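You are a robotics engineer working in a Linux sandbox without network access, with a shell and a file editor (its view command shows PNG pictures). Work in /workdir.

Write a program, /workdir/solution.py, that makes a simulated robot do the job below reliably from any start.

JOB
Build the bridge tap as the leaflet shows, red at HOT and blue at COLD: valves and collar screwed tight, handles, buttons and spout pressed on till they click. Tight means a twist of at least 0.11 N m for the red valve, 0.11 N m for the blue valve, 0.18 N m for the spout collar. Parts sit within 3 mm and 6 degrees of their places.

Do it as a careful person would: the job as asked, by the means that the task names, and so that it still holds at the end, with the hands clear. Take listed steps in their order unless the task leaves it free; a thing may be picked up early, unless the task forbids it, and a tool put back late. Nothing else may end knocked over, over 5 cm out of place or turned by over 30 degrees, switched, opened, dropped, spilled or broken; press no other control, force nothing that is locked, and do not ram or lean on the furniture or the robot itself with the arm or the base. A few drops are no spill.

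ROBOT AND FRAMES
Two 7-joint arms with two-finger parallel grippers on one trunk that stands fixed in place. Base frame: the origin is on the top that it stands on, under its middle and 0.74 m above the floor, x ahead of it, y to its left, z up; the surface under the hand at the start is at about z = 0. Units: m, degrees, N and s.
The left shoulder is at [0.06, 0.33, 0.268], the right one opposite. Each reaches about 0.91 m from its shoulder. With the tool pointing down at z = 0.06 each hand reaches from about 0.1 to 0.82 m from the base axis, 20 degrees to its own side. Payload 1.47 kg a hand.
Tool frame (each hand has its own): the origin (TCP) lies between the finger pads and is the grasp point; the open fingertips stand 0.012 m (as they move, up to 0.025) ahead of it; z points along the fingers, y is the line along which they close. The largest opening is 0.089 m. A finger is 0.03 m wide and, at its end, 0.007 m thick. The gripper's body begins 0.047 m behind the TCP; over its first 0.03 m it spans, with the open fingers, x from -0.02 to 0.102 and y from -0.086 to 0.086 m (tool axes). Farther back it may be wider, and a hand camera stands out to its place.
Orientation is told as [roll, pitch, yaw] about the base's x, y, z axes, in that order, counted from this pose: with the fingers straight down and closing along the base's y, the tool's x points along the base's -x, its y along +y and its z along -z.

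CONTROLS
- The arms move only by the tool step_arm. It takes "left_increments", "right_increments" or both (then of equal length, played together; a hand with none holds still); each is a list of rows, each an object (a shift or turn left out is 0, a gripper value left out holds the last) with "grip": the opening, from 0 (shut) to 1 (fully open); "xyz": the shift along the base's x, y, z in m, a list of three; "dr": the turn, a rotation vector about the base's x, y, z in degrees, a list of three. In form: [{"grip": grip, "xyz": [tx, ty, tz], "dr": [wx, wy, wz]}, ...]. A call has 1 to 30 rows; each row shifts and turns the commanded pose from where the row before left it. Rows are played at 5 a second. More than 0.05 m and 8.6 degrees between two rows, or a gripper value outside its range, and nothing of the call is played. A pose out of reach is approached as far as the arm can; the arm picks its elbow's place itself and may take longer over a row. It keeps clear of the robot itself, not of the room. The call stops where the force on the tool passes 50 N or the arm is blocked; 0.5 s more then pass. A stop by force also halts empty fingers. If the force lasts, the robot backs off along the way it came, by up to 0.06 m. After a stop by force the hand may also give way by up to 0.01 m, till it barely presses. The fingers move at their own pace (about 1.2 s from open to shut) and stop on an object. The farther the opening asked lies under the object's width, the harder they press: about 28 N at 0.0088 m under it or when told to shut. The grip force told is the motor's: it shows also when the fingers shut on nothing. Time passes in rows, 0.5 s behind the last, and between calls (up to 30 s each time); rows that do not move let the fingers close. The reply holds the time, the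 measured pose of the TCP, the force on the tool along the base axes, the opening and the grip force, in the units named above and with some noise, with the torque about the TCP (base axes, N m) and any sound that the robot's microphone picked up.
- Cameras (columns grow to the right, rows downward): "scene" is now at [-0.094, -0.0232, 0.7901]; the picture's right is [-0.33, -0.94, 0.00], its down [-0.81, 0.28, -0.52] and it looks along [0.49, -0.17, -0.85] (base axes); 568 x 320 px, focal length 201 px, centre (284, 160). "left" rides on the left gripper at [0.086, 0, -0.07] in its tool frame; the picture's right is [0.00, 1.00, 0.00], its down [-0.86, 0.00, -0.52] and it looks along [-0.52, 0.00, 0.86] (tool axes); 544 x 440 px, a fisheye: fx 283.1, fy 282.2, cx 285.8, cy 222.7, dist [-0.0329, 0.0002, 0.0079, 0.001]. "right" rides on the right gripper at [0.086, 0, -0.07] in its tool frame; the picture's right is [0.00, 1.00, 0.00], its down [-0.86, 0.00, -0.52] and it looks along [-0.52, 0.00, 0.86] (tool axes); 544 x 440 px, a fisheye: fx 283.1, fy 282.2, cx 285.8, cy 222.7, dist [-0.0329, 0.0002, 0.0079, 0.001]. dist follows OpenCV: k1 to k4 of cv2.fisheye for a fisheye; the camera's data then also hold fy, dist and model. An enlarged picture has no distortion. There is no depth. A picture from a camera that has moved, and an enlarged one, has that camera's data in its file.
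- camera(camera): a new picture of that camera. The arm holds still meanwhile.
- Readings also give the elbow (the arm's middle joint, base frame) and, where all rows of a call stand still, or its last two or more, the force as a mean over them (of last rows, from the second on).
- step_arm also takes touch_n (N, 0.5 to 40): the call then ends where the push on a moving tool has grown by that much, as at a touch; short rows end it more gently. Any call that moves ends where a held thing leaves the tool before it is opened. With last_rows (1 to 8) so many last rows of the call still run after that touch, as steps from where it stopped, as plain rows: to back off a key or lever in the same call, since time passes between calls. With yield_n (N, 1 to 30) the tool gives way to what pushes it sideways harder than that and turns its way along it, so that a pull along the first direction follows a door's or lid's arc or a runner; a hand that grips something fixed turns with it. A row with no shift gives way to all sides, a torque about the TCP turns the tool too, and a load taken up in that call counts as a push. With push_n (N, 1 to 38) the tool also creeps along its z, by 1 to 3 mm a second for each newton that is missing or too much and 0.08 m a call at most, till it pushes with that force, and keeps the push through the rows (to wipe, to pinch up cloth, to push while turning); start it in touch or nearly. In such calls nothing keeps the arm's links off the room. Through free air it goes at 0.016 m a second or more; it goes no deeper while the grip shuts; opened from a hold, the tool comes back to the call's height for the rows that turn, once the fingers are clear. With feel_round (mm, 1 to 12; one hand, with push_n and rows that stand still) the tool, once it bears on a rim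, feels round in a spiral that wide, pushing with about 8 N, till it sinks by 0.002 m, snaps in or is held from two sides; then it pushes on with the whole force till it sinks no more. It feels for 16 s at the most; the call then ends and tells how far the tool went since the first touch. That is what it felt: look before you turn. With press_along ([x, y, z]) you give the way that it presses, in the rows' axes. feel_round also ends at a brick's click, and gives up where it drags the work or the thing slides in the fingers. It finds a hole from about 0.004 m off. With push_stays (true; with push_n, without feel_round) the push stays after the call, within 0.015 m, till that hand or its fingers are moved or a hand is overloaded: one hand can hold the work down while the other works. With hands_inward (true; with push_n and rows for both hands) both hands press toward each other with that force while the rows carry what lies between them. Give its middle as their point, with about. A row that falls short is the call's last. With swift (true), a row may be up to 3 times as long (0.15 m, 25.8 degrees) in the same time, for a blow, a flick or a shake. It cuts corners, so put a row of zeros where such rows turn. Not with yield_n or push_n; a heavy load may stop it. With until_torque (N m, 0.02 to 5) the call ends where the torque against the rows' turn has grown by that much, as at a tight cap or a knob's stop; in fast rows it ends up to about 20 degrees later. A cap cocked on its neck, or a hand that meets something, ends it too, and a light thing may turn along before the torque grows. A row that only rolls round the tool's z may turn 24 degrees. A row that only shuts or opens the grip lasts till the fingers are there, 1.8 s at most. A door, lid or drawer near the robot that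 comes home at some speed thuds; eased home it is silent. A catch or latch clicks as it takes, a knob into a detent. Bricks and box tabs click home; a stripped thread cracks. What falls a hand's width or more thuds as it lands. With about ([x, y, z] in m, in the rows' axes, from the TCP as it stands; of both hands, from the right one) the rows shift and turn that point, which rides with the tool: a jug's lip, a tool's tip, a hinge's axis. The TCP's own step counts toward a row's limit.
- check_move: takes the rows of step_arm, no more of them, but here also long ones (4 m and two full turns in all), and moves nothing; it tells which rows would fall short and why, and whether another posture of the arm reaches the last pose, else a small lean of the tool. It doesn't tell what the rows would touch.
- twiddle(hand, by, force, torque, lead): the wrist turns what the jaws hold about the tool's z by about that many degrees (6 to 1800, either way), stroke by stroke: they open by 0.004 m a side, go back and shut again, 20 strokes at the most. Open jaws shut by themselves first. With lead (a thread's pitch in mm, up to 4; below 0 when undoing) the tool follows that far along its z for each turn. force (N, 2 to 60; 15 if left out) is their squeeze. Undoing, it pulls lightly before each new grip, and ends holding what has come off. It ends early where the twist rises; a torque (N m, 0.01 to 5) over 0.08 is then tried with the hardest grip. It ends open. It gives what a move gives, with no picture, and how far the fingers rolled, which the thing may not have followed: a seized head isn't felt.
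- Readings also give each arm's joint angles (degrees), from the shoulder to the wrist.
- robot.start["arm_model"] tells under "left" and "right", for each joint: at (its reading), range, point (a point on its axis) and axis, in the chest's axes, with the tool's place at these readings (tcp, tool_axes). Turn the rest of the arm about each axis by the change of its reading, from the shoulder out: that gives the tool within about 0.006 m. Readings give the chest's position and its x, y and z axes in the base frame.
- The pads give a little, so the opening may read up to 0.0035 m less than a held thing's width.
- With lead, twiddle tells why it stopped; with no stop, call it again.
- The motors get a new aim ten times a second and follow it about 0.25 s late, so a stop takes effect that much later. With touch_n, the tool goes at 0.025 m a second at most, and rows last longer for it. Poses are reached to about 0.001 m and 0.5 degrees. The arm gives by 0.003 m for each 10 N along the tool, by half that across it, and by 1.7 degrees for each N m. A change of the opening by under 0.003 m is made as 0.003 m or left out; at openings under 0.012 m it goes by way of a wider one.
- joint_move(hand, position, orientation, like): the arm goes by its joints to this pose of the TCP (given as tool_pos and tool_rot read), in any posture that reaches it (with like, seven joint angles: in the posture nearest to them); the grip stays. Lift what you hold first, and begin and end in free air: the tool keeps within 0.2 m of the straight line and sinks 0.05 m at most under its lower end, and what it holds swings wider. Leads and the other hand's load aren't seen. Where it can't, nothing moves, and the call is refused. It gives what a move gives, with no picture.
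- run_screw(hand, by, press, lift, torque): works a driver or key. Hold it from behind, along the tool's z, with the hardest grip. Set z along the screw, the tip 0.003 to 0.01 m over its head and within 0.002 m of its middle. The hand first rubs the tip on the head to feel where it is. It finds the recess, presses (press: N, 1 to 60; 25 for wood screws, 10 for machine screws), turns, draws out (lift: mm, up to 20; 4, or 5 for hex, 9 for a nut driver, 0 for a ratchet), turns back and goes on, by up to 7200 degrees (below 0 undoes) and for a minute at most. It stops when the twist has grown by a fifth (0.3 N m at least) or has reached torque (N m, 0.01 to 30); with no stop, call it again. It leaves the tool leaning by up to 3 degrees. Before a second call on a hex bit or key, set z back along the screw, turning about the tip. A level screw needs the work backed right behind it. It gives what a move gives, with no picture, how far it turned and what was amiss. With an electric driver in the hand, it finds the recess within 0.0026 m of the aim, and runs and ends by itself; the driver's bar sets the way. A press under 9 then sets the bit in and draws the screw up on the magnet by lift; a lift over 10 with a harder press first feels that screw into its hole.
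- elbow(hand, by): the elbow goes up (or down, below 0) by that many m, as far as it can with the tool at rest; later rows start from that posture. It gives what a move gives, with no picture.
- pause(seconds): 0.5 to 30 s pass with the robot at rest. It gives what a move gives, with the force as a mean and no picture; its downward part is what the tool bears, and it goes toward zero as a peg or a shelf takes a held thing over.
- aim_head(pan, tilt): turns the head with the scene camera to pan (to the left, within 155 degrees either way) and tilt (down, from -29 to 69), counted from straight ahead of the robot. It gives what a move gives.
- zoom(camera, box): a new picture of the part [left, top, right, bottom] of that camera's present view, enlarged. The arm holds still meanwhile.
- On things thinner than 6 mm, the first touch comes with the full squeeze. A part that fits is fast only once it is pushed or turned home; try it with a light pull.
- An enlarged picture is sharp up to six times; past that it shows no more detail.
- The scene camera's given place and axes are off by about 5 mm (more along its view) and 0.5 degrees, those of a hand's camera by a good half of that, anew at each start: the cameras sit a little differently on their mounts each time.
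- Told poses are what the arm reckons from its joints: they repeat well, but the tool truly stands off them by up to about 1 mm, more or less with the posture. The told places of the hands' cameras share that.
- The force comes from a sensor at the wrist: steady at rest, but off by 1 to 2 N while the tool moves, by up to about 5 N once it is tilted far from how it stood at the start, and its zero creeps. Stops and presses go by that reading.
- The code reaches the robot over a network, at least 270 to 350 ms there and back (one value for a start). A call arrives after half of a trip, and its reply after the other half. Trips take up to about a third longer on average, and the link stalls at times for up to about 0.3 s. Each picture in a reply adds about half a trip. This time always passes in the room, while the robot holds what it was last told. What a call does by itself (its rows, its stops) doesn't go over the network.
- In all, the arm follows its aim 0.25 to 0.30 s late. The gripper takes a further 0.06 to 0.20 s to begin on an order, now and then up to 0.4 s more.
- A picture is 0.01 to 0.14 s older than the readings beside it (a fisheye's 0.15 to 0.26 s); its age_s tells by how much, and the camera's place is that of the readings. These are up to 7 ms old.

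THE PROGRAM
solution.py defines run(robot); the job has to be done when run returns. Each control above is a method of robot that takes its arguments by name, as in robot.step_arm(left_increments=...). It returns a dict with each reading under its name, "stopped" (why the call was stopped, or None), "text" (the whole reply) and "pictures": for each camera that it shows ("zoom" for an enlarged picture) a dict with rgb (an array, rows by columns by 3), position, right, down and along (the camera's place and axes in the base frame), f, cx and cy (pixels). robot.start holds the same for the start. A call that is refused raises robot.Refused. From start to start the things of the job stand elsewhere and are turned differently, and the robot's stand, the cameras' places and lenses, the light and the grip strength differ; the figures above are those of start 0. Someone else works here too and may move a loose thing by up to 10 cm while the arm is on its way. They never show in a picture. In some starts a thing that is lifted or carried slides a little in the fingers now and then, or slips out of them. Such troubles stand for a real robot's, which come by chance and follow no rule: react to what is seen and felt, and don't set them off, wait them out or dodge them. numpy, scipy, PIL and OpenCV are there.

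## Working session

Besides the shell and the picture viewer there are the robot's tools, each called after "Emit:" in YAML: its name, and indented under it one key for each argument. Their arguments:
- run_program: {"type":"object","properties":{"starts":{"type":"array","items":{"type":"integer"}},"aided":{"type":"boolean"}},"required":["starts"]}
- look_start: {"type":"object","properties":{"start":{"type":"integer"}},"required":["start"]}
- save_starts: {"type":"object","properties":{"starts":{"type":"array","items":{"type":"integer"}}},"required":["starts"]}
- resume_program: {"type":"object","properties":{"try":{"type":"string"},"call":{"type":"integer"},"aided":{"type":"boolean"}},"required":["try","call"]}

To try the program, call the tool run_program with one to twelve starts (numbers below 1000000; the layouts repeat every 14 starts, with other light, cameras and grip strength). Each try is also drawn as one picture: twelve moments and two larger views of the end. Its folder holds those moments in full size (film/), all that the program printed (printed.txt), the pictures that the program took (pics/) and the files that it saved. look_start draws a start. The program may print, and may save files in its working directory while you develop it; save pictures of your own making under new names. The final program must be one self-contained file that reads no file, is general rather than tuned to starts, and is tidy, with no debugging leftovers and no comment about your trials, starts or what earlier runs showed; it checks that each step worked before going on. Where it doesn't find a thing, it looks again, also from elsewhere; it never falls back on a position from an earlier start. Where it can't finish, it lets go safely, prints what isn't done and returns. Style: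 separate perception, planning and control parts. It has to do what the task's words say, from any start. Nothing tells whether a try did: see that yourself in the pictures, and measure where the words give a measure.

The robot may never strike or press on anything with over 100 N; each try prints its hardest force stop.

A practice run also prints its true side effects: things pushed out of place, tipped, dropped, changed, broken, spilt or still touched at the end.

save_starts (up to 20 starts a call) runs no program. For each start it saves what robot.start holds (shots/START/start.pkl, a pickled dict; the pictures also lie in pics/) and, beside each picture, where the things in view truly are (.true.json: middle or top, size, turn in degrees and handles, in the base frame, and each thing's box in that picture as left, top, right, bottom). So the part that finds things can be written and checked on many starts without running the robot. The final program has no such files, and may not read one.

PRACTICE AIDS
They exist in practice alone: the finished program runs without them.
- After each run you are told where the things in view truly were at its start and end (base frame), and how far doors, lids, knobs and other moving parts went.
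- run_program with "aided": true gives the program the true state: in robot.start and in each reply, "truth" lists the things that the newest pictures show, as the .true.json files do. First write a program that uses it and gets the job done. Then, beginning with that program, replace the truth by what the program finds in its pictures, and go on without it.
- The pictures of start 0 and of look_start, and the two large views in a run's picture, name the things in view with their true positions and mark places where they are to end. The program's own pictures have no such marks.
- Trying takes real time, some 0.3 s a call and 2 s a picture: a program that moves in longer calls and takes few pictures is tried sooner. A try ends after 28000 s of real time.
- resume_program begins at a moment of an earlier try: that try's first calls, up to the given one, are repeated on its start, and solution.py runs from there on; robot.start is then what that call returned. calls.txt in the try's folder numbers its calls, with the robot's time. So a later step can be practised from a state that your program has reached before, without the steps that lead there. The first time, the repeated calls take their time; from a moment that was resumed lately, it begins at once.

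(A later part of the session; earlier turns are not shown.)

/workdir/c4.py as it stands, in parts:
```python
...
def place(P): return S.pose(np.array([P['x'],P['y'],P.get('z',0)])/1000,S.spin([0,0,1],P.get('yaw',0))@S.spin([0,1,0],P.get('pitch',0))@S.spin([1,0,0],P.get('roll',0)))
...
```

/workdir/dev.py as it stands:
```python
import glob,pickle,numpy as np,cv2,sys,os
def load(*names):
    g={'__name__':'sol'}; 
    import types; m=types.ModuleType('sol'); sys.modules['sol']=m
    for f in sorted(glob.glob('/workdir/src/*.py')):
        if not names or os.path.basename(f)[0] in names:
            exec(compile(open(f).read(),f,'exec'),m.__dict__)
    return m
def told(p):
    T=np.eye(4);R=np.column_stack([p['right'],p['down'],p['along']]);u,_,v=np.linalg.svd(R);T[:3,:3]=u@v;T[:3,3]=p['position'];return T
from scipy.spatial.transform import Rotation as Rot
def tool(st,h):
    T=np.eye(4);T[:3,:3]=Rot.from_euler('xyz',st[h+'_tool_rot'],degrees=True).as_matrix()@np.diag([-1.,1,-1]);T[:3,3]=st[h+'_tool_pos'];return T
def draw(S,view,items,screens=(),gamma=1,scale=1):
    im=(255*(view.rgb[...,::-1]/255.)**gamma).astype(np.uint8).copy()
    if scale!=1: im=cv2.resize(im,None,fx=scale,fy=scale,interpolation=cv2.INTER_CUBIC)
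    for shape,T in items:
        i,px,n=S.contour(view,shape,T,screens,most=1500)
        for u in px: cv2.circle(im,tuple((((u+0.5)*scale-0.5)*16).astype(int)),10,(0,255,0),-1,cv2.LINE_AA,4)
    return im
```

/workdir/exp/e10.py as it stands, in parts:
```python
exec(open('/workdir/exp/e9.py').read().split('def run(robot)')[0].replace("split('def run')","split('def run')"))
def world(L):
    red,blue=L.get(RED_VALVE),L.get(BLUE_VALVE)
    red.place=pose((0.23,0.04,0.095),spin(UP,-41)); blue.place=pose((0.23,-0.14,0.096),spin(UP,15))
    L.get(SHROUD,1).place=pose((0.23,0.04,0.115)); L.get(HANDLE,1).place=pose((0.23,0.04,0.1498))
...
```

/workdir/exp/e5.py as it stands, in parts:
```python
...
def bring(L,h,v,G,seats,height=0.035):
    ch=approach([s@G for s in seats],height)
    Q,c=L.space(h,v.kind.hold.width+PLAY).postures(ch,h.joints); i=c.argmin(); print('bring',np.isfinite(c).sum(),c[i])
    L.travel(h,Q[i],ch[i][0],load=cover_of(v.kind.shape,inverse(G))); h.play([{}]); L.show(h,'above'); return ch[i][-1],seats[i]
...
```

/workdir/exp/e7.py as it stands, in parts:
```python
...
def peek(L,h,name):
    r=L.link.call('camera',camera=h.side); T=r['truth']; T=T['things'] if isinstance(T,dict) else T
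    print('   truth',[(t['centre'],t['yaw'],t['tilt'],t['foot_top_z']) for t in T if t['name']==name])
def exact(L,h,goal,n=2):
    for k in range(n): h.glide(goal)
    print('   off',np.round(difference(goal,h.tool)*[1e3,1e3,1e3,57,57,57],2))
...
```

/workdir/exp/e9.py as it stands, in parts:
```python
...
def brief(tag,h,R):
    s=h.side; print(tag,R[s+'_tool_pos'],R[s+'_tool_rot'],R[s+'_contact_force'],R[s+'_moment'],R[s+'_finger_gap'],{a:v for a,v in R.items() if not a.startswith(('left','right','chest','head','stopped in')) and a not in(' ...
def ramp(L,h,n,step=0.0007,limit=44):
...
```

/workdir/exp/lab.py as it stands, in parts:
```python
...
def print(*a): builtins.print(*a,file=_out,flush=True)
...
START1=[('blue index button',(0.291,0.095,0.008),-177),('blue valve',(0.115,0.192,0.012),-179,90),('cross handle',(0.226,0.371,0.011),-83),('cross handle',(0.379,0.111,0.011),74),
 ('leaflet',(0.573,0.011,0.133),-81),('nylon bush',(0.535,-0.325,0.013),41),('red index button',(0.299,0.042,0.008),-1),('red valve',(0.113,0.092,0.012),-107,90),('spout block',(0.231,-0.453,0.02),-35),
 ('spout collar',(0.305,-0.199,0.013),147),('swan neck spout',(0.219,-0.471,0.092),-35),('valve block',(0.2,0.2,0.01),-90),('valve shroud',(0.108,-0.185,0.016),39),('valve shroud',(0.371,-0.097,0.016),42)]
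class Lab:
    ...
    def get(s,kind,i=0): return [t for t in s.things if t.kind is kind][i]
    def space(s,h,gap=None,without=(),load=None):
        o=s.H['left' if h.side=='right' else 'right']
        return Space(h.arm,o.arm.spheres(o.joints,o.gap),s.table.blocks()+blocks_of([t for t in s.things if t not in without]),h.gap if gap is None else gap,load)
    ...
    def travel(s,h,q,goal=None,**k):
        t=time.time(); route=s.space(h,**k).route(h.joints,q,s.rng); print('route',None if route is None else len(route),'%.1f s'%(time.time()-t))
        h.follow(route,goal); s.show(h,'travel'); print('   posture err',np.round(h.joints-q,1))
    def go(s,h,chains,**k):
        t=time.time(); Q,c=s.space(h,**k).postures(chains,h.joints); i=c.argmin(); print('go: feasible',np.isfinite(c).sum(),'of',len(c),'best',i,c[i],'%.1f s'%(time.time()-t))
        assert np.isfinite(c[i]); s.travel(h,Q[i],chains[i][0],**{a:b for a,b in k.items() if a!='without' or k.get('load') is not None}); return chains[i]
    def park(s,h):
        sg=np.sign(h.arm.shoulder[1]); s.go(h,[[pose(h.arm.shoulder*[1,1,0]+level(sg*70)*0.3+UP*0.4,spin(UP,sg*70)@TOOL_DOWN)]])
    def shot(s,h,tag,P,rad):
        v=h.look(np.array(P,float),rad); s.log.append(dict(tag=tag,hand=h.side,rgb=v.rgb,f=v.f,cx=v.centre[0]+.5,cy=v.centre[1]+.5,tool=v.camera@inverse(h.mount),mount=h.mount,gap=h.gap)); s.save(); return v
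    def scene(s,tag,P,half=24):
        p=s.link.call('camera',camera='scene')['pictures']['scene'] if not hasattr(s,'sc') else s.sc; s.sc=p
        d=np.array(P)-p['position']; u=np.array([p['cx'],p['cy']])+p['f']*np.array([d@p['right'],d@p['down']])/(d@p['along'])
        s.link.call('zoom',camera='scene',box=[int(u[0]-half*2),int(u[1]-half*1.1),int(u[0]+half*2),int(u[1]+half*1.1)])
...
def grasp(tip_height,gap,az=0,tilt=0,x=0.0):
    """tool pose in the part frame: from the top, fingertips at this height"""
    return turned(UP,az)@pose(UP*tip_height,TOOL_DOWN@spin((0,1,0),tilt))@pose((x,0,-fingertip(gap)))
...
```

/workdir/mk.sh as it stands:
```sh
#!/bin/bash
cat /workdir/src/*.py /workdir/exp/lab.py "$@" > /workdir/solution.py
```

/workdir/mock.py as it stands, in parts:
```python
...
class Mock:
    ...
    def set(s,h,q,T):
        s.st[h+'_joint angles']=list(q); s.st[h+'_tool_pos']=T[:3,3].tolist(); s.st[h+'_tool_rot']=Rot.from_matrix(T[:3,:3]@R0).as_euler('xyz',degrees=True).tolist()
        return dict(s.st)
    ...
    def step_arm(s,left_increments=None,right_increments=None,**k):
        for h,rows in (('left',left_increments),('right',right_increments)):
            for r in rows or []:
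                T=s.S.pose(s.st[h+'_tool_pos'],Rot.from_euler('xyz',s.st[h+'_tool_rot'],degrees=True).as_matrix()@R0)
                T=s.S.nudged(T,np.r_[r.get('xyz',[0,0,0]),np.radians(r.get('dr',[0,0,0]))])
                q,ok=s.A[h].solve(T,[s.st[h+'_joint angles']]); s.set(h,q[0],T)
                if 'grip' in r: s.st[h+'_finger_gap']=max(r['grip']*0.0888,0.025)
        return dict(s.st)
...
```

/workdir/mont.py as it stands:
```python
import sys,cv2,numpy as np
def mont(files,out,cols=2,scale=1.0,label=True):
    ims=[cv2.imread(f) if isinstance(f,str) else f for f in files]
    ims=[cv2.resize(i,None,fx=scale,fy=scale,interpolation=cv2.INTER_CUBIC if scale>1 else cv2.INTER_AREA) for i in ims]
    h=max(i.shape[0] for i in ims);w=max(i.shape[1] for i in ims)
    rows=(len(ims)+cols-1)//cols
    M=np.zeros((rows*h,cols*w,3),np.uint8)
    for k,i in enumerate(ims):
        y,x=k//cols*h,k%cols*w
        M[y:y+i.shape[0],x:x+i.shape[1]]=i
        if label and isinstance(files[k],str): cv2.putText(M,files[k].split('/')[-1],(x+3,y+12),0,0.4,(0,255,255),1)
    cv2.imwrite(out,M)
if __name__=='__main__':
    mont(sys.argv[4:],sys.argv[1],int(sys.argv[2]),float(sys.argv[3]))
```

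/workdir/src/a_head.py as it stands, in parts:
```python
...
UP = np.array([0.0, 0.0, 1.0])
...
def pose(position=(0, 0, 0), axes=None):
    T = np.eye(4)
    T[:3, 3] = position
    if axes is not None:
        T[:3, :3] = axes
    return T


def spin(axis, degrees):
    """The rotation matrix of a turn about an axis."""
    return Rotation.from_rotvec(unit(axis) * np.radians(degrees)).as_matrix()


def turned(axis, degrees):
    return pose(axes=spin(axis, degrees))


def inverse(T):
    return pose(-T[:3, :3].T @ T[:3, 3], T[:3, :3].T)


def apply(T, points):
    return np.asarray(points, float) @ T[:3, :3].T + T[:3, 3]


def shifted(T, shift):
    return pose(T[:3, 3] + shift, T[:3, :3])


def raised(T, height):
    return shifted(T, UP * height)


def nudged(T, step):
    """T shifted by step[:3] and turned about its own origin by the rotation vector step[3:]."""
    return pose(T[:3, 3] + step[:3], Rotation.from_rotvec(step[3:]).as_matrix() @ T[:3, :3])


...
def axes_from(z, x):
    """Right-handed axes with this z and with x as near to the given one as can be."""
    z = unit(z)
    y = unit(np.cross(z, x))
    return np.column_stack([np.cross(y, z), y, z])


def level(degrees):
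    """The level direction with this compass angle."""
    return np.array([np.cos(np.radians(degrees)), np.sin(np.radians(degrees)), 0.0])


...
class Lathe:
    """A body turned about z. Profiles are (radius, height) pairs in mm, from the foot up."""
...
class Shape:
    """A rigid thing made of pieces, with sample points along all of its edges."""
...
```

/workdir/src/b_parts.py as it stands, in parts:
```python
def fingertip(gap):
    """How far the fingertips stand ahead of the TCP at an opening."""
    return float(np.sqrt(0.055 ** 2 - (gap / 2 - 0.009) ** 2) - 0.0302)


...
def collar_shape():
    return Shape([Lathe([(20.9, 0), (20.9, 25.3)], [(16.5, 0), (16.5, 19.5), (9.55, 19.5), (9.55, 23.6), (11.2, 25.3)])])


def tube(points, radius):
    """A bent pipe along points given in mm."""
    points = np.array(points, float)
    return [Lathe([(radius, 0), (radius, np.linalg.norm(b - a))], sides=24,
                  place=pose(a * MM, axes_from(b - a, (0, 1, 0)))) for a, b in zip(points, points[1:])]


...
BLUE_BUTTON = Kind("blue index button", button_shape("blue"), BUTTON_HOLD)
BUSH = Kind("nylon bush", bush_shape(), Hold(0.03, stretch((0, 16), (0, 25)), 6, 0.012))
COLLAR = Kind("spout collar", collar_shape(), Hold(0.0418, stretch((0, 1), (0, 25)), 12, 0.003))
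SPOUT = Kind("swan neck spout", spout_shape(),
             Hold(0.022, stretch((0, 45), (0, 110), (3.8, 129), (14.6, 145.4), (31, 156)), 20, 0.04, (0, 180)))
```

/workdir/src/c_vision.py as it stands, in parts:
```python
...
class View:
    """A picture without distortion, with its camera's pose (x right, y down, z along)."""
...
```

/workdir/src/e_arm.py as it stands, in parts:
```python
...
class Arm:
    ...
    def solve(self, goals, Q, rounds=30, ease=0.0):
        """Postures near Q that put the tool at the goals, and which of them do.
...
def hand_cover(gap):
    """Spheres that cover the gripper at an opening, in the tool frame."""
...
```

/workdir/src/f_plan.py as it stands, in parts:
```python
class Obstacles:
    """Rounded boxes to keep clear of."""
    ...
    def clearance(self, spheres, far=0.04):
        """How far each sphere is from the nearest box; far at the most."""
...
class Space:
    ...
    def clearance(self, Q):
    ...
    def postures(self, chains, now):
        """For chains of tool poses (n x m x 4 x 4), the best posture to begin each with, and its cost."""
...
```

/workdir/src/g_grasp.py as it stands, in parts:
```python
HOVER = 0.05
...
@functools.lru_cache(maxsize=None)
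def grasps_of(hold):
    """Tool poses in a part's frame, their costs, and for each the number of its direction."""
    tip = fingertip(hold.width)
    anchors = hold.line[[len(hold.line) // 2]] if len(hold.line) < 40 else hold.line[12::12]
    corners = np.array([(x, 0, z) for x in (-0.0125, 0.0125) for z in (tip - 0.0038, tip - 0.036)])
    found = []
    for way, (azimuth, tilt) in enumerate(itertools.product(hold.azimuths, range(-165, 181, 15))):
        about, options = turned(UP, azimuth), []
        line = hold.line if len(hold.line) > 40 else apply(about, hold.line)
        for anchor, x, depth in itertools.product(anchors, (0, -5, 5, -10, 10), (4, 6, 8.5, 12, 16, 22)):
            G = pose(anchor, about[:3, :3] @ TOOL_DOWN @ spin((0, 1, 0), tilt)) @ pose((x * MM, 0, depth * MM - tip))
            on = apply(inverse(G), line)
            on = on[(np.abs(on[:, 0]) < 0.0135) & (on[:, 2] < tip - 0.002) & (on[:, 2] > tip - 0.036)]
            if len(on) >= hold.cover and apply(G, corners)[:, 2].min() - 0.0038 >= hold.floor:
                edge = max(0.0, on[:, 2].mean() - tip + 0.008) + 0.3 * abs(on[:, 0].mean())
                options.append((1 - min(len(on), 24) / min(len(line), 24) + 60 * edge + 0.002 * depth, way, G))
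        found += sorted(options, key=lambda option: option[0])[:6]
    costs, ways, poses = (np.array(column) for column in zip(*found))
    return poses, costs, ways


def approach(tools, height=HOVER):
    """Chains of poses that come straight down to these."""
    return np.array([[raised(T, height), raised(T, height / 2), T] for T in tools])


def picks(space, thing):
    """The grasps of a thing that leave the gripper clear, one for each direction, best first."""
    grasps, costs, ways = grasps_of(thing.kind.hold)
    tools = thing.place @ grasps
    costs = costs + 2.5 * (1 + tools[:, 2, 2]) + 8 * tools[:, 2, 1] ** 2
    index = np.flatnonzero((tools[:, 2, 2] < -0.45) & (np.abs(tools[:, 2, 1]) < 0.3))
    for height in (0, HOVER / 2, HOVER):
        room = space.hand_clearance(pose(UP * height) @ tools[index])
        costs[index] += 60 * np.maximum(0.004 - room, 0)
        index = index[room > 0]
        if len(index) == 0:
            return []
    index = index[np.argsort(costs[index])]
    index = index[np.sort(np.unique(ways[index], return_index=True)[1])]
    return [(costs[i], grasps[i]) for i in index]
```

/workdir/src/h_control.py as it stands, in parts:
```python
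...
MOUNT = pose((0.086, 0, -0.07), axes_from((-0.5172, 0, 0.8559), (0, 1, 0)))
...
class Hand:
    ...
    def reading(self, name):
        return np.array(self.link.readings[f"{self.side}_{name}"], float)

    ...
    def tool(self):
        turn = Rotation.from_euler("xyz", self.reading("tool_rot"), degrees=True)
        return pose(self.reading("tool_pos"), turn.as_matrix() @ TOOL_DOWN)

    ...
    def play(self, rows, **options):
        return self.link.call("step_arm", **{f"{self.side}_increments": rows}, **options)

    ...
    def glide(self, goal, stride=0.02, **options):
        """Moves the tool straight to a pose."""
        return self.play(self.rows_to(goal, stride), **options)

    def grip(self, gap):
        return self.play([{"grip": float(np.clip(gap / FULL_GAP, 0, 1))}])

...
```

```bash
cd /workdir; cat > exp/e11.py <<'EOF'
exec(open('/workdir/exp/e10.py').read().split('def run(robot)')[0].replace("split('def run(robot)')","split('def '+'run(robot)')") if False else '')
exec(open('/workdir/exp/e9.py').read().split('def run(robot)')[0])
exec('def world'+open('/workdir/exp/e10.py').read().split('def world')[1].split('def run(robot)')[0])
def brief(tag,h,R):
    s=h.side; print(tag,R['t'],R[s+'_tool_pos'],R[s+'_tool_rot'],R[s+'_contact_force'],R[s+'_moment'],R[s+'_finger_gap'],(R['stopped'] or '')[:90])
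def run(robot):
    L=Lab(robot); l,r=L.H['left'],L.H['right']; world(L); h=r
    L.get(BLUE_BUTTON).place=pose((0.23,0.04,0.1667)); L.get(BUSH).place=pose((0.23,-0.05,0.114)); v=L.get(COLLAR); v.place=pose((0.23,-0.05,0.124))
    ch=[]
    for a in range(0,360,20):
        g=v.place@grasp(0.010,0.042,a); ch.append([raised(g,0.04),g]+[g@turned(UP,t) for t in range(30,241,30)])
    g=L.go(h,np.array(ch),gap=0.054,without=[v,L.get(BUSH)])[1]; h.grip(0.054)
    exact(L,h,g,2); done=False
    for k in range(8):
        brief('grip',h,h.grip(0.0))
        R=h.play([{'dr':[0,0,-20],'xyz':[0,0,-0.002*20/360]}]*12,until_torque=0.1); brief('turn',h,R); peek(L,h,'spout collar')
        if R['stopped']:
            for j in range(14):
                R=h.play([{'dr':[0,0,-4]}]); brief(' step',h,R)
                if abs(h.reading('moment')[2])>0.5: break
            done=True
        brief('open',h,h.grip(0.05)); peek(L,h,'spout collar')
        if done: break
        brief('back',h,h.play([{'dr':[0,0,24]}]*10))
    h.glide(raised(h.tool,0.06)); v.place=pose((0.23,-0.05,0.118)); L.shot(h,'after',v.middle,0.04)
    v=L.get(SPOUT); seats=[pose((0.23,-0.05,0.115),spin(UP,180))]
    sp=L.space(h,0.034,[v]); P=picks(sp,v); print('picks',len(P))
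    Q,c=sp.postures(approach([v.place@G for _,G in P]),h.joints); Q2,c2=sp.postures(approach([seats[0]@G for _,G in P]),h.joints); print(c,c2,[p[0] for p in P])
    i=np.argmin(c+c2+[p[0] for p in P]); G=P[i][1]; print(G); g=v.place@G; h.grip(0.034)
    L.travel(h,Q[i],raised(g,HOVER)); h.play([{}]); L.shot(h,'pre',v.middle,0.09)
    brief('down',h,h.glide(g,0.015,touch_n=10)); brief('grip',h,h.grip(0)); G=inverse(v.place)@h.tool; peek(L,h,SPOUT.name)
    brief('lift',h,h.glide(shifted(h.tool,v.place[:3,2]*0.06),0.01)); L.things.remove(v); peek(L,h,SPOUT.name); peek(L,h,'spout block')
    L.shot(h,'lifted',apply(h.tool@inverse(G),(0,0,0.03)),0.06)
    g,s=bring(L,h,v,G,seats,0.045); L.shot(h,'above',apply(h.tool@inverse(G),(0,0,0.01)),0.05); peek(L,h,SPOUT.name)
    L.scene('sp',(0.23,-0.05,0.18),20)
EOF
./mk.sh exp/e11.py; python3 mock.py 2>&1 | tail -30 | cut -c1-200
```

```text
   truth []
back 0.0 [0.23, -0.05, 0.1481416142679447] [0.0, 0.0, 20.00000000000126] [0.0, 0.0, 0.0] [0.0, 0.0, 0.0] 0.05 
grip 0.0 [0.23, -0.05, 0.1481416142679447] [0.0, 0.0, 20.00000000000126] [0.0, 0.0, 0.0] [0.0, 0.0, 0.0] 0.025 
turn 0.0 [0.23, -0.05, 0.1468082809346113] [0.0, 0.0, 140.00000000000136] [0.0, 0.0, 0.0] [0.0, 0.0, 0.0] 0.025 
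   truth []
open 0.0 [0.23, -0.05, 0.1468082809346113] [0.0, 0.0, 140.00000000000136] [0.0, 0.0, 0.0] [0.0, 0.0, 0.0] 0.05 
   truth []
back 0.0 [0.23, -0.05, 0.1468082809346113] [0.0, 0.0, 20.00000000000142] [0.0, 0.0, 0.0] [0.0, 0.0, 0.0] 0.05 
picks 18
[1.6248 1.5441 1.0123 1.0904 1.0437 1.1218 0.6886 0.7762 1.0885 1.1495 0.3866 0.4865 0.7072 0.6312 0.8889 0.3373 0.7032 0.7695] [0.1462 0.0676 0.2467 0.1455 0.2141 0.1235 0.3254 0.249  0.2361 0.1576 0
[[ 0.9659 -0.      0.2588 -0.0005]
 [-0.     -1.     -0.      0.    ]
 [ 0.2588  0.     -0.9659  0.1144]
 [ 0.      0.      0.      1.    ]]
route 2 0.1 s
travel r t 0.0 [ 0.2474 -0.4304  0.1703] [6.3611093629270335e-15, 13.000000000000018, 54.99999999999998] F [0. 0. 0.] M [0. 0. 0.] gap 0.034 0.1 q [ 32.7016 -65.4453 -40.2337 162.1003 -43.8982  90.360
   posture err [0. 0. 0. 0. 0. 0. 0.]
down 0.0 [0.24742260273917127, -0.43040831655162953, 0.12029955617261974] [1.2722218725854067e-14, 13.000000000000018, 54.99999999999998] [0.0, 0.0, 0.0] [0.0, 0.0, 0.0] 0.034 
grip 0.0 [0.24742260273917127, -0.43040831655162953, 0.12029955617261974] [1.2722218725854067e-14, 13.000000000000018, 54.99999999999998] [0.0, 0.0, 0.0] [0.0, 0.0, 0.0] 0.025 
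   truth []
lift 0.0 [0.2462215510022273, -0.43212359619574003, 0.18026300579376558] [1.2722218725854067e-14, 13.000000000000018, 54.99999999999998] [0.0, 0.0, 0.0] [0.0, 0.0, 0.0] 0.025 
   truth []
   truth []
bring 1 0.4889773123669583
route 2 0.1 s
travel r t 0.0 [ 0.2305 -0.05    0.2744] [1.1952471885562745e-14, 15.000000000000021, -1.3339091486289717e-14] F [0. 0. 0.] M [0. 0. 0.] gap 0.025 0.1 q [  49.0487  -21.6217    1.1534  129.8935   12.0
   posture err [0. 0. 0. 0. 0. 0. 0.]
above r t 0.0 [ 0.2305 -0.05    0.2744] [1.1952471885562745e-14, 15.000000000000021, -1.3339091486289717e-14] F [0. 0. 0.] M [0. 0. 0.] gap 0.025 0.1 q [  49.0487  -21.6217    1.1534  129.8935   12.01
   truth []
```

```bash
cd /workdir; python3 - <<'EOF'
import re
p='src/g_grasp.py'; s=open(p).read()
s=s.replace('''def grasps_of(hold):
    """Tool poses in a part's frame, their costs, and for each the number of its direction."""
    tip = fingertip(hold.width)
''','''def grasps_of(kind):
    """Tool poses in a part's frame, their costs, and for each the number of its direction."""
    hold, body = kind.hold, Obstacles(kind.shape.blocks)
    tip, palm = fingertip(hold.width), hand_cover(hold.width)
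    palm = palm[palm[:, 2] < -0.04]
''')
s=s.replace('''        found += sorted(options, key=lambda option: option[0])[:6]
''','''        options = [option for option in sorted(options, key=lambda option: option[0])
                   if body.clearance(np.c_[apply(option[2], palm[:, :3]), palm[:, 3]]).min() > 0.002]
        found += options[:6]
''')
s=s.replace("grasps_of(thing.kind.hold)","grasps_of(thing.kind)")
open(p,'w').write(s)
EOF
./mk.sh exp/e11.py; time python3 mock.py 2>&1 | tail -18 | cut -c1-200 | head -8
```

```text
 [ 0.      0.     -1.      0.1498]
 [ 0.      0.      0.      1.    ]]
route 2 0.1 s
travel r t 0.0 [ 0.2385 -0.4432  0.2052] [9.54166404439055e-15, -2.0000000000000027, 54.999999999999986] F [0. 0. 0.] M [0. 0. 0.] gap 0.034 0.1 q [ 40.8426 -93.7122 -45.007  156.9305 -47.435  107.928
   posture err [0. 0. 0. 0. 0. 0. 0.]
down 0.0 [0.23849112043961687, -0.44316379519499066, 0.15519077932668374] [9.54166404439055e-15, -2.0000000000000027, 54.999999999999986] [0.0, 0.0, 0.0] [0.0, 0.0, 0.0] 0.034 
grip 0.0 [0.23849112043961687, -0.44316379519499066, 0.15519077932668374] [9.54166404439055e-15, -2.0000000000000027, 54.999999999999986] [0.0, 0.0, 0.0] [0.0, 0.0, 0.0] 0.025 
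   truth []
real	0m5.901s
user	0m5.575s
sys	0m0.424s
```

Emit:
resume_program:
  try: "015_start29"
  call: 262
  aided: true

```text
start 29: the program ran to its end; ended at 638 s after 56 calls; force stops 0; side effects: bt spout is still touched; picture: runs/016_start29/film.png
truly, at the start (base frame, m): valve shroud middle [0.108, -0.185, 0.016], turned 39.0 degrees; valve shroud middle [0.371, -0.097, 0.016], turned 42.0 degrees; nylon bush middle [0.535, -0.325, 0.013], turned 41.0 degrees; red valve middle [0.113, 0.092, 0.012], turned -107.0 degrees; cross handle middle [0.226, 0.371, 0.011], turned -83.0 degrees; red index button middle [0.299, 0.042, 0.008], turned -1.0 degrees; blue valve middle [0.115, 0.192, 0.012], turned -179.0 degrees; cross handle middle [0.379, 0.111, 0.011], turned 74.0 degrees; blue index button middle [0.291, 0.095, 0.008], turned -177.0 degrees; spout collar middle [0.305, -0.199, 0.013], turned 147.0 degrees; swan neck spout middle [0.219, -0.471, 0.092], turned -35.0 degrees; leaflet middle [0.573, 0.011, 0.133], turned -81.0 degrees; spout block middle [0.231, -0.453, 0.02], turned -35.0 degrees; valve block middle [0.2, 0.2, 0.01], turned -90.0 degrees
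truly, at the end (base frame, m): valve shroud middle [0.108, -0.185, 0.016], turned 39.0 degrees; valve shroud middle [0.23, 0.04, 0.131], turned 58.0 degrees; nylon bush middle [0.23, -0.05, 0.127], turned 106.0 degrees; cross handle middle [0.226, 0.371, 0.011], turned -83.0 degrees; red index button middle [0.299, 0.042, 0.008], turned -1.0 degrees; blue valve middle [0.23, -0.14, 0.129], turned 15.0 degrees; cross handle middle [0.23, 0.04, 0.161], turned 90.0 degrees; blue index button middle [0.23, 0.04, 0.174], turned 165.0 degrees; spout collar middle [0.23, -0.05, 0.133], turned -180.0 degrees; swan neck spout middle [0.182, -0.05, 0.245], turned -90.0 degrees; valve block middle [0.2, 0.2, 0.01], turned -90.0 degrees; leaflet middle [0.573, 0.011, 0.133], turned -81.0 degrees
```

```bash
cd /workdir; grep -vE "^ *\[|posture|route|travel" runs/016_start29/out.txt | sed -e 's/ q \[[^]]*\]//' | cut -c1-200; cd runs/016_start29/pics; ls *zoom.png | tail -5; python3 /workdir/mont.py /workdir/m.png 3 0.8 $(ls *zoom.png | tail -5)
```

```text
go: feasible 9 of 18 best 16 0.2116487437550208 1.9 s
   off [ 0.    0.4  -0.83 -0.19 -0.23 -0.  ]
grip 558.3 [0.23, -0.0504, 0.1582] [0.0, 0.3, -40.0] [0.0, 0.0, 0.7] [-0.03, -0.01, 0.0] 0.0413 
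turn 561.5 [0.2299, -0.0504, 0.1574] [0.1, 0.2, 79.7] [-1.1, -1.1, 3.2] [-0.07, 0.0, 0.03] 0.0413 
   truth [([0.23, -0.05, 0.136], -59.0, 0, [0.123, 0.148])]
open 563.5 [0.2299, -0.0504, 0.1574] [0.1, 0.2, 80.1] [0.0, -0.1, 0.5] [-0.02, -0.02, 0.0] 0.0504 
   truth [([0.23, -0.05, 0.136], -59.0, 0, [0.123, 0.148])]
back 566.8 [0.2296, -0.0502, 0.1571] [0.1, 0.2, -39.9] [0.0, 0.0, 0.4] [-0.05, -0.03, -0.01] 0.0504 
grip 568.8 [0.2298, -0.0505, 0.1571] [0.1, 0.2, -40.2] [-0.1, 0.1, 0.5] [-0.07, -0.04, -0.02] 0.0413 
turn 573.7 [0.2302, -0.0502, 0.156] [0.1, 0.2, 79.7] [0.4, -0.1, 1.0] [-0.05, 0.0, 0.04] 0.0413 
   truth [([0.23, -0.05, 0.135], 61.0, 0, [0.122, 0.147])]
open 575.6 [0.2302, -0.0502, 0.156] [0.1, 0.2, 79.8] [0.1, 0.2, 0.6] [-0.07, -0.02, 0.01] 0.0504 
   truth [([0.23, -0.05, 0.135], 61.0, 0, [0.122, 0.147])]
back 578.9 [0.2302, -0.0502, 0.1555] [0.1, 0.2, -40.0] [0.0, 0.3, 0.4] [-0.08, -0.04, -0.01] 0.0504 
grip 580.3 [0.2301, -0.0504, 0.1555] [0.1, 0.2, -39.9] [-0.1, 0.1, 0.8] [-0.07, -0.04, -0.02] 0.0413 
turn 584.8 [0.23, -0.0506, 0.1548] [0.2, 0.1, 80.0] [0.9, 0.3, 0.4] [0.0, -0.07, -0.03] 0.0408 
   truth [([0.23, -0.05, 0.134], -178.0, 0, [0.121, 0.146])]
open 586.5 [0.2301, -0.0506, 0.1548] [0.2, 0.1, 80.2] [0.1, 0.1, 0.4] [-0.05, -0.01, -0.01] 0.0504 
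   truth [([0.23, -0.05, 0.134], -177.0, 0, [0.121, 0.146])]
back 589.8 [0.2296, -0.0497, 0.1544] [0.2, 0.1, -39.7] [0.0, 0.0, 0.6] [-0.02, -0.02, -0.01] 0.0504 
grip 592.0 [0.2295, -0.0501, 0.1544] [0.0, 0.2, -39.9] [-3.1, 0.0, 1.2] [0.0, -0.03, -0.04] 0.0408 
turn 595.6 [0.2299, -0.0506, 0.1535] [0.2, 0.3, 79.9] [-1.2, -3.2, 2.2] [-0.06, -0.15, 0.01] 0.0408 
   truth [([0.23, -0.05, 0.133], -57.0, 0, [0.12, 0.145])]
open 597.3 [0.23, -0.0494, 0.1534] [-0.2, -0.1, 80.0] [0.0, 0.2, 0.5] [-0.06, -0.03, -0.01] 0.0499 
   truth [([0.23, -0.05, 0.133], -56.0, 0, [0.12, 0.145])]
back 600.6 [0.2302, -0.0504, 0.1531] [0.0, 0.4, -39.9] [0.2, 0.1, 0.3] [-0.04, -0.01, 0.01] 0.0504 
grip 602.8 [0.23, -0.0505, 0.153] [0.0, 0.3, -40.1] [0.0, -0.2, 0.7] [-0.05, -0.02, 0.0] 0.0408 
turn 605.1 [0.2302, -0.0505, 0.1526] [0.1, 0.2, -160.4] [-0.6, 1.2, 0.5] [-0.1, -0.04, -0.64] 0.0413 stopped in row 8 (right hand): the torque grew by the amount asked; the commanded pose is 
   truth [([0.23, -0.05, 0.133], -180.0, 0, [0.12, 0.145])]
 step 606.6 [0.2299, -0.0506, 0.1526] [0.1, 0.1, -163.0] [-1.0, -0.1, 0.8] [-0.04, 0.01, 0.1] 0.0408 
 step 607.6 [0.2291, -0.0504, 0.1526] [0.2, 0.0, -165.8] [-2.8, 0.1, 0.6] [-0.03, 0.03, 0.8] 0.0408 
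open 609.1 [0.2299, -0.0506, 0.1527] [0.2, 0.0, -167.5] [0.1, 0.1, 0.5] [-0.04, 0.0, -0.01] 0.0499 
   truth [([0.23, -0.05, 0.133], -180.0, 0, [0.12, 0.145])]
picks 18
down 624.8 [0.2387, -0.443, 0.1544] [-0.2, 2.0, -125.0] [0.0, 0.1, 0.5] [-0.06, -0.03, 0.0] 0.0341 
grip 626.5 [0.2387, -0.443, 0.1547] [-0.1, 2.1, -125.0] [0.0, 0.1, 0.6] [-0.07, -0.05, 0.0] 0.0221 
   truth [([0.219, -0.471, 0.092], -35.0, 2, [0.006, 0.179])]
lift 629.1 [0.2371, -0.4444, 0.2155] [-0.1, 2.1, -125.0] [0.2, 0.1, -1.7] [-0.01, -0.03, -0.01] 0.0221 
   truth [([0.217, -0.473, 0.153], -35.0, 2, [0.066, 0.239])]
   truth [([0.231, -0.453, 0.02], -35.0, 0, [0.0, 0.04])]
bring 1 0.4340367738637502
above r t 636.1 [ 0.2164 -0.0502  0.3093] [0.0, 0.0, -179.7] F [ 0.   0.2 -1.7] M [-0.05 -0.07 -0.01] gap 0.0221 28.1  
   truth [([0.182, -0.05, 0.245], -90.0, 4, [0.158, 0.333])]
341_zoom.png
347_zoom.png
354_zoom.png
358_zoom.png
361_zoom.png
```

View /workdir/m.png

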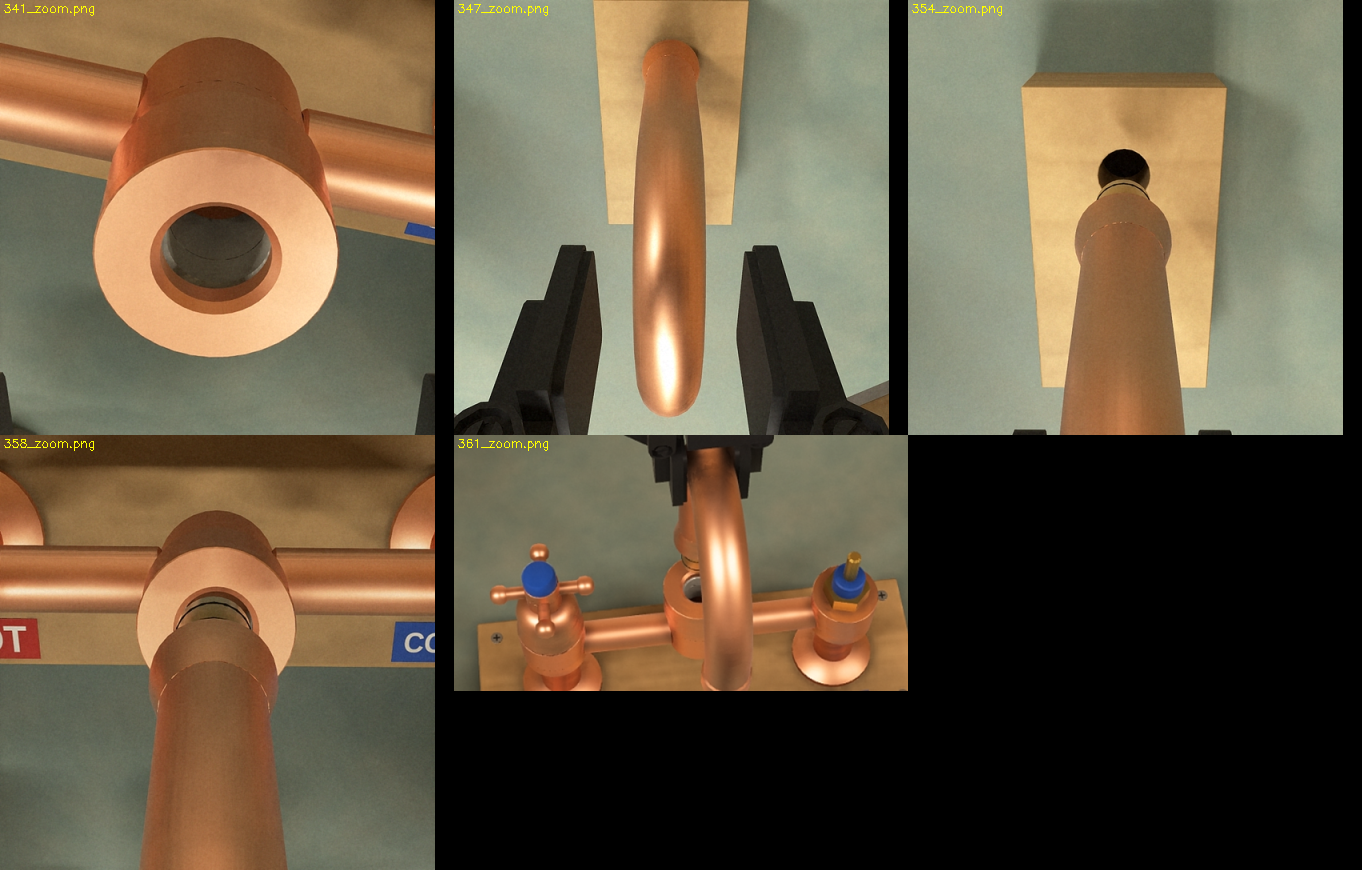

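```bash
cd /workdir
tail -1 runs/016_start29/calls.txt; cat > exp/e12.py <<'EOF'
exec(open('/workdir/exp/e11.py').read().split('def run(robot):\n')[0])
def run(robot):
    L=Lab(robot); l,r=L.H['left'],L.H['right']; world(L)
    L.get(BLUE_BUTTON).place=pose((0.23,0.04,0.1667)); L.get(BUSH).place=pose((0.23,-0.05,0.114)); L.get(COLLAR).place=pose((0.23,-0.05,0.12)); L.get(SPOUT).place=pose((0.23,-0.05,0.16),spin(UP,180))
    L.shot(r,'hand',(0.23,-0.05,0.2),0.07); print('rtool',r.tool.tolist())
    P=np.array([0.19,-0.05,0.24])
    for az in (80,50):
        ch=[]
        for el in (5,10,15,20):
          for d in (0.3,0.26):
            for roll in (0,180):
                a=-(level(az)*np.cos(np.radians(el))+UP*np.sin(np.radians(el)))
                ch.append([pose(P-a*d,axes_from(a,np.cross(UP,a)))@turned(UP,roll)@inverse(MOUNT)])
        L.go(l,np.array(ch)); l.play([{}]*2)
        L.shot(l,'all',P,0.11); L.shot(l,'stem',(0.23,-0.05,0.17),0.045); L.shot(l,'hot',(0.23,0.04,0.16),0.045)
    L.park(l)
EOF
./mk.sh exp/e12.py
```

```text
318 637.9 s zoom
```

Emit:
resume_program:
  try: "016_start29"
  call: 318
  aided: true

```text
start 29: the program ran to its end; ended at 660 s after 14 calls; force stops 0; side effects: bt spout is still touched; picture: runs/017_start29/film.png
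truly, at the start (base frame, m): valve shroud middle [0.108, -0.185, 0.016], turned 39.0 degrees; valve shroud middle [0.371, -0.097, 0.016], turned 42.0 degrees; nylon bush middle [0.535, -0.325, 0.013], turned 41.0 degrees; red valve middle [0.113, 0.092, 0.012], turned -107.0 degrees; cross handle middle [0.226, 0.371, 0.011], turned -83.0 degrees; red index button middle [0.299, 0.042, 0.008], turned -1.0 degrees; blue valve middle [0.115, 0.192, 0.012], turned -179.0 degrees; cross handle middle [0.379, 0.111, 0.011], turned 74.0 degrees; blue index button middle [0.291, 0.095, 0.008], turned -177.0 degrees; spout collar middle [0.305, -0.199, 0.013], turned 147.0 degrees; swan neck spout middle [0.219, -0.471, 0.092], turned -35.0 degrees; leaflet middle [0.573, 0.011, 0.133], turned -81.0 degrees; spout block middle [0.231, -0.453, 0.02], turned -35.0 degrees; valve block middle [0.2, 0.2, 0.01], turned -90.0 degrees
truly, at the end (base frame, m): valve shroud middle [0.108, -0.185, 0.016], turned 39.0 degrees; valve shroud middle [0.23, 0.04, 0.131], turned 58.0 degrees; nylon bush middle [0.23, -0.05, 0.127], turned 106.0 degrees; cross handle middle [0.226, 0.371, 0.011], turned -83.0 degrees; red index button middle [0.299, 0.042, 0.008], turned -1.0 degrees; blue valve middle [0.23, -0.14, 0.129], turned 15.0 degrees; cross handle middle [0.23, 0.04, 0.161], turned 90.0 degrees; blue index button middle [0.23, 0.04, 0.174], turned 165.0 degrees; spout collar middle [0.23, -0.05, 0.133], turned -180.0 degrees; swan neck spout middle [0.179, -0.049, 0.248], turned -90.0 degrees; valve block middle [0.2, 0.2, 0.01], turned -90.0 degrees; leaflet middle [0.573, 0.011, 0.133], turned -81.0 degrees
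```

```bash
cd /workdir; grep -E "rtool|go:" runs/017_start29/out.txt | cut -c1-400; cd runs/017_start29/pics; python3 /workdir/mont.py /workdir/m.png 3 0.9 $(ls *zoom.png | tail -6)
```

```text
rtool [[0.9999939076577904, 0.00349064609865885, 6.092332930452891e-06, 0.2162], [0.0034906514152236376, -0.9999923845803573, -0.0017453177327606355, -0.0496], [0.0, 0.0017453283658983088, -0.9999984769132877, 0.3093], [0.0, 0.0, 0.0, 1.0]]
go: feasible 16 of 16 best 12 0.4537932615856315 0.3 s
go: feasible 16 of 16 best 4 0.24348055530764412 0.3 s
go: feasible 1 of 1 best 0 0.5530158353536045 0.1 s
```

View /workdir/m.png

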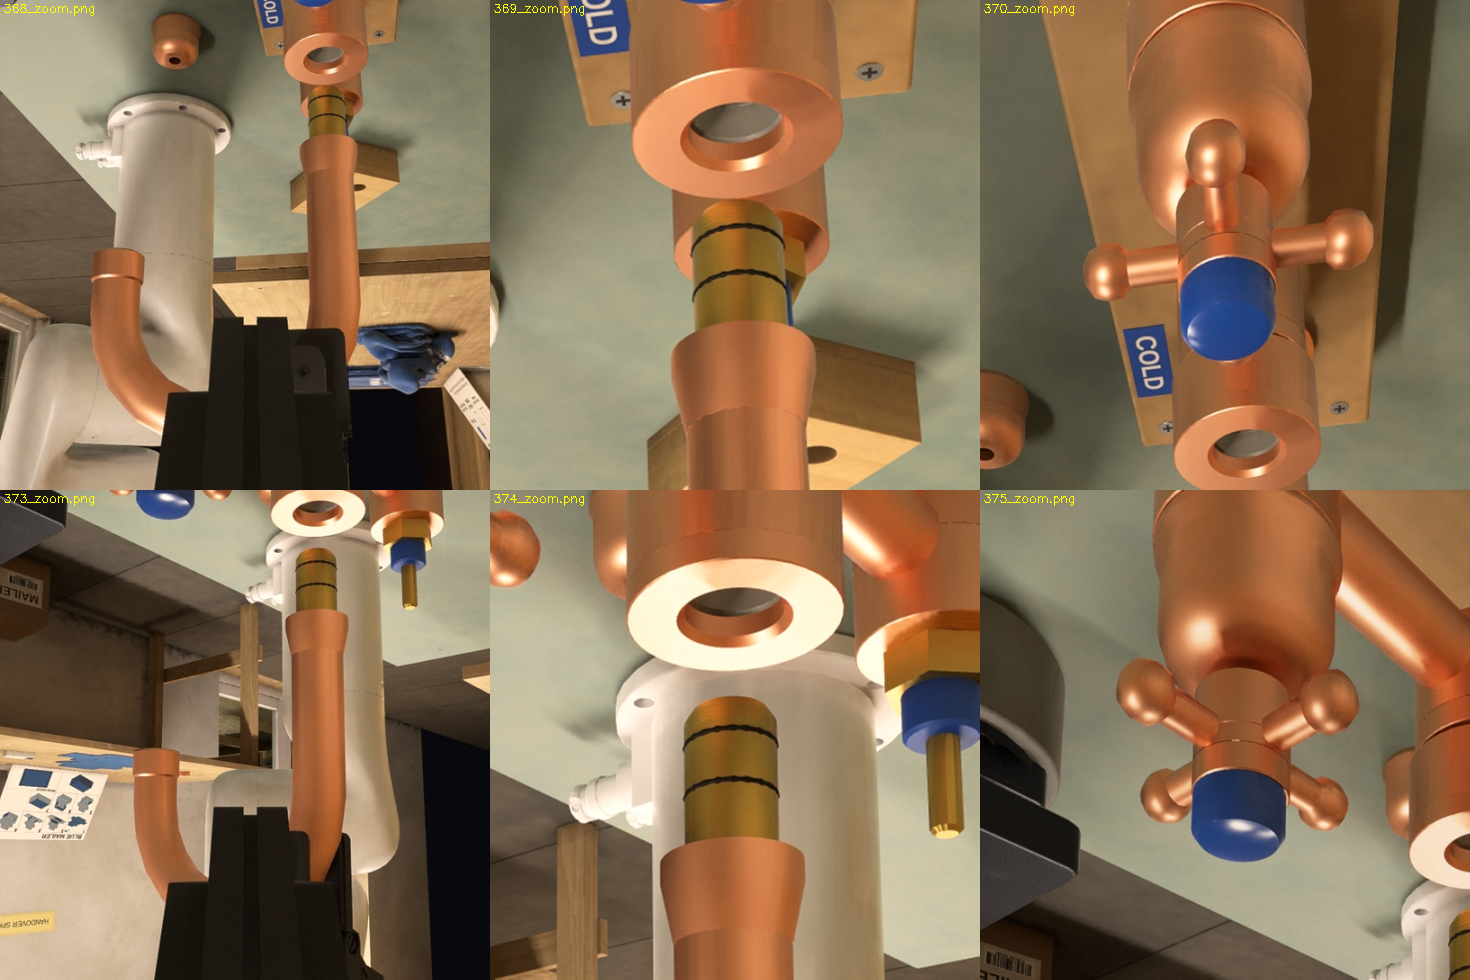

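```bash
cd /workdir; cat calib.py; echo ------; cat c3.py | head -60
```

```text
import numpy as np
def solve(S,build,P,free,reaches,prior=None,verbose=True,most=400):
    """build(P)->list of (view, camera, shape, T, screens); P dict of floats (mm/deg)."""
    P=dict(P); P0=dict(P)
    for reach in reaches:
        items=build(P); obs=[]
        for view,cam,shape,T,scr in items:
            view.camera=cam
            idx,px,n=S.contour(view,shape,T,scr,most=most)
            if len(idx)==0: obs.append(None); continue
            off,w=S.nearest_edges(view,px,n,max(reach,2))
            obs.append((idx,px+n*off[:,None],n,w))
        def res(items):
            out=[]
            for (view,cam,shape,T,scr),o in zip(items,obs):
                if o is None: continue
                view.camera=cam
                out.append(((view.project(S.apply(T,shape.points[o[0]]))-o[1])*o[2]).sum(1))
            return np.concatenate(out)
        r=res(items); w0=np.concatenate([o[3] for o in obs if o is not None])
        J=[]
        for k in free:
            Q=dict(P);Q[k]+=1e-4;J.append((res(build(Q))-r)/1e-4)
        J=np.array(J).T; d=np.zeros(len(free))
        lam=np.array([(prior or {}).get(k,1e-2) for k in free]); cur=np.array([P[k]-P0[k] for k in free])
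        for it in range(6):
            e=r+J@d; c=max(0.5,reach/3); w=w0/(1+(e/c)**2)**2
            H=(J*w[:,None]).T@J+np.diag(lam)
            d=-np.linalg.solve(H+1e-1*np.eye(len(free)),(J*w[:,None]).T@r+lam*cur)
        for k,v in zip(free,d): P[k]+=v
        e=r+J@d
        if verbose: print('reach',reach,'n',len(r),'median |e| %.3f'%np.median(abs(e[w0>0.3])),'inl %.2f'%np.mean((abs(e)<1)&(w0>0.2)))
    for view,cam,*_ in build(P): view.camera=cam
    return P
def fmt(P): return ' '.join(f'{k}={v:.2f}' for k,v in P.items())
------
from dev import *; import calib,json
from mont import mont
S=load('a','c')
L=[l for l in pickle.load(open('runs/005_start1/log.pkl','rb')) if l['tag'][:7] in('fingerL','fingerR') and l['tag'][7:]!='0']
a=np.array([-0.5172,0,0.8559]);M0=S.pose([0.086,0,-0.07],np.column_stack([[0,1,0],np.cross(S.unit(a),[0,1,0]),S.unit(a)]))
V=[S.View(l['pic'],np.eye(4)) for l in L]
gaps={'1':88.8,'0.75':66.8,'0.5':44.7,'0.35':30.9,'0.2':18.1,'0':0}
def fingers(P,g):
    tip=55*np.sqrt(1-((g/2-9)/55)**2)-29.9+P['dz']; h=g/2+P['dy']; ps=[]
    pl=S.turned([1,0,0],90)
    for s in(-1,1):
        ps.append(S.Prism(S.rectangle(-P['px'],P['px'],tip-P['p1'],tip-P['p0'],P['pr']),s*h,s*(h+P['py']),pl))
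        ps.append(S.Prism(S.rectangle(-P['fx'],P['fx'],tip-P['f1'],tip,P['fr']),s*(h+P['py']),s*(h+P['fy']),pl))
        ps.append(S.Prism(S.rectangle(-P['bx'],P['bx'],tip-38,tip-P['bz']),s*(h+P['fy']),s*(h+P['by']),pl))
    return S.Shape(ps,0.001)
P=dict(dz=0,dy=0,px=15,p0=1,p1=38.5,pr=3,py=2,fx=16,f1=40,fr=3.5,fy=6.2,bx=10,by=12,bz=13,tx=-0.03,ty=0.14,tz=0,rx=-0.035,ry=-0.13,rz=-0.28)
for k,g in gaps.items(): P['g'+k]=g
_c=S.contour
def only(view,shape,T,scr=(),most=400):
    S.contour=_c; i,px,n=S.outline(view,shape,T,scr,most); S.contour=only
    tip=shape.points[:,2].max(); p=shape.points[i]
    k=(p[:,2]>tip-0.024)|((shape.owner[i]%3==0)&(p[:,2]>tip-0.034))
    return i[k],px[k],n[k]
S.contour=only
def build(P):
    M=S.nudged(M0,np.r_[np.array([P['tx'],P['ty'],P['tz']])/1000,np.radians([P['rx'],P['ry'],P['rz']])])
    return [(v,M,fingers(P,P['g'+l['tag'][7:]]),np.eye(4),()) for v,l in zip(V,L)]
P=calib.solve(S,build,P,['dz','px','p0','p1','fx','fy','fr','pr','bx','by','bz'],[12,10,8,6],prior={k:1 for k in P})
P=calib.solve(S,build,P,[k for k in P if k[0] not in 'tr' and k not in('dy','p1','f1')],[6,4,3,2],prior={k:1 for k in P})
print(calib.fmt(P))
P2=calib.solve(S,build,P,['tx','ty','tz','rx','ry','rz'],[3,2,2],prior={k:1 for k in P});print(calib.fmt(P2))
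mont([draw(S,it[0],[it[2:4]],gamma=0.5) for it in [build(P)[i] for i in (0,5,8)]],'m.png',3)
```

```bash
cd /workdir; cat > c5.py <<'EOF'
from dev import *; import calib
from mont import mont
S=load('a','b','c')
L=pickle.load(open('runs/017_start29/log.pkl','rb')); print([l['tag'] for l in L])
L=[l for l in L if l['tag'] in('all','stem','hand')]
V=[S.View(l,l['tool']@l['mount']) for l in L]
def spout(P):
    R,zc=P['R'],P['zc']
    bow=[(R-R*np.cos(a),0,zc+R*np.sin(a)) for a in np.radians(np.arange(0,181,15))]
    return S.Shape([S.Lathe([(P['r0'],0),(P['rs'],P['z0']),(P['rs'],P['z1'])],colour='brass'),S.Lathe([(P['rr'],P['z1']),(P['rr'],P['z2']),(P['rt'],P['z3'])])]
      +S.tube([(0,0,P['z3'])]+bow+[(2*R,0,P['n1'])],P['rt'])+[S.Lathe([(P['rn'],P['n0']),(P['rn'],P['n1'])],place=S.pose((2*R/1000,0,0)))],0.002)
collar=S.collar_shape()
P=dict(R=50,zc=107,r0=7.5,rs=9,z0=2,z1=30,rr=13.5,z2=33,z3=46,rt=11,n0=81,n1=93,rn=12,x=230,y=-49,z=163,rx=0,ry=0,rz=0,cx=230,cy=-50,cz=120)
for i in range(5):
    for k in 'abc': P[k+str(i)+'_']=0
grp=[0,1,1,2,2]
def build(P):
    T=S.nudged(S.pose(np.array([P['x'],P['y'],P['z']])/1000,S.spin(S.UP,180)),np.r_[0,0,0,np.radians([P['rx'],P['ry'],P['rz']])]); sh=spout(P); out=[]
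    for v,l,g in zip(V,L,grp):
        cam=l['tool']@l['mount']@S.pose(np.array([P[k+str(g)+'_'] for k in 'abc'])/1000)
        out+=[(v,cam,sh,T,()),(v,cam,collar,S.pose((0.23,-0.05,P['cz']/1000)),((sh,T),))]
    return out
cams=[k+str(i)+'_' for i in range(3) for k in 'ab']
P=calib.solve(S,build,P,['x','y','z','rx','ry','rz']+cams,[14,10,8,6],prior={k:1 for k in P})
P=calib.solve(S,build,P,[k for k in P if k not in('cx','cy') and (k[-1]!='_' or k in cams)],[8,6,4,3,2,2],prior={k:1 for k in P})
print(calib.fmt(P))
B=build(P)
mont([draw(S,B[2*i][0],[B[2*i][2:4],B[2*i+1][2:4]]) for i in range(5)],'m.png',3,0.9)
EOF
python3 c5.py
```

```text
['hand', 'all', 'stem', 'hot', 'all', 'stem', 'hot']
reach 14 n 2657 median |e| 2.995 inl 0.18
reach 10 n 2659 median |e| 2.136 inl 0.25
reach 8 n 2662 median |e| 1.825 inl 0.27
reach 6 n 2655 median |e| 1.457 inl 0.29
reach 8 n 2653 median |e| 0.884 inl 0.41
reach 6 n 2646 median |e| 0.671 inl 0.44
reach 4 n 2638 median |e| 0.559 inl 0.45
reach 3 n 2638 median |e| 0.509 inl 0.45
reach 2 n 2640 median |e| 0.405 inl 0.46
reach 2 n 2646 median |e| 0.385 inl 0.46
R=51.92 zc=107.68 r0=7.50 rs=9.02 z0=2.35 z1=30.71 rr=13.91 z2=34.79 z3=47.42 rt=11.29 n0=80.90 n1=93.77 rn=12.23 x=230.94 y=-47.65 z=160.86 rx=0.27 ry=-0.44 rz=0.33 cx=230.00 cy=-50.00 cz=120.80 a0_=0.10 b0_=-1.60 c0_=0.00 a1_=-1.61 b1_=-0.26 c1_=0.00 a2_=-1.99 b2_=-0.34 c2_=0.00 a3_=0.00 b3_=0.00 c3_=0.00 a4_=0.00 b4_=0.00 c4_=0.00
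```

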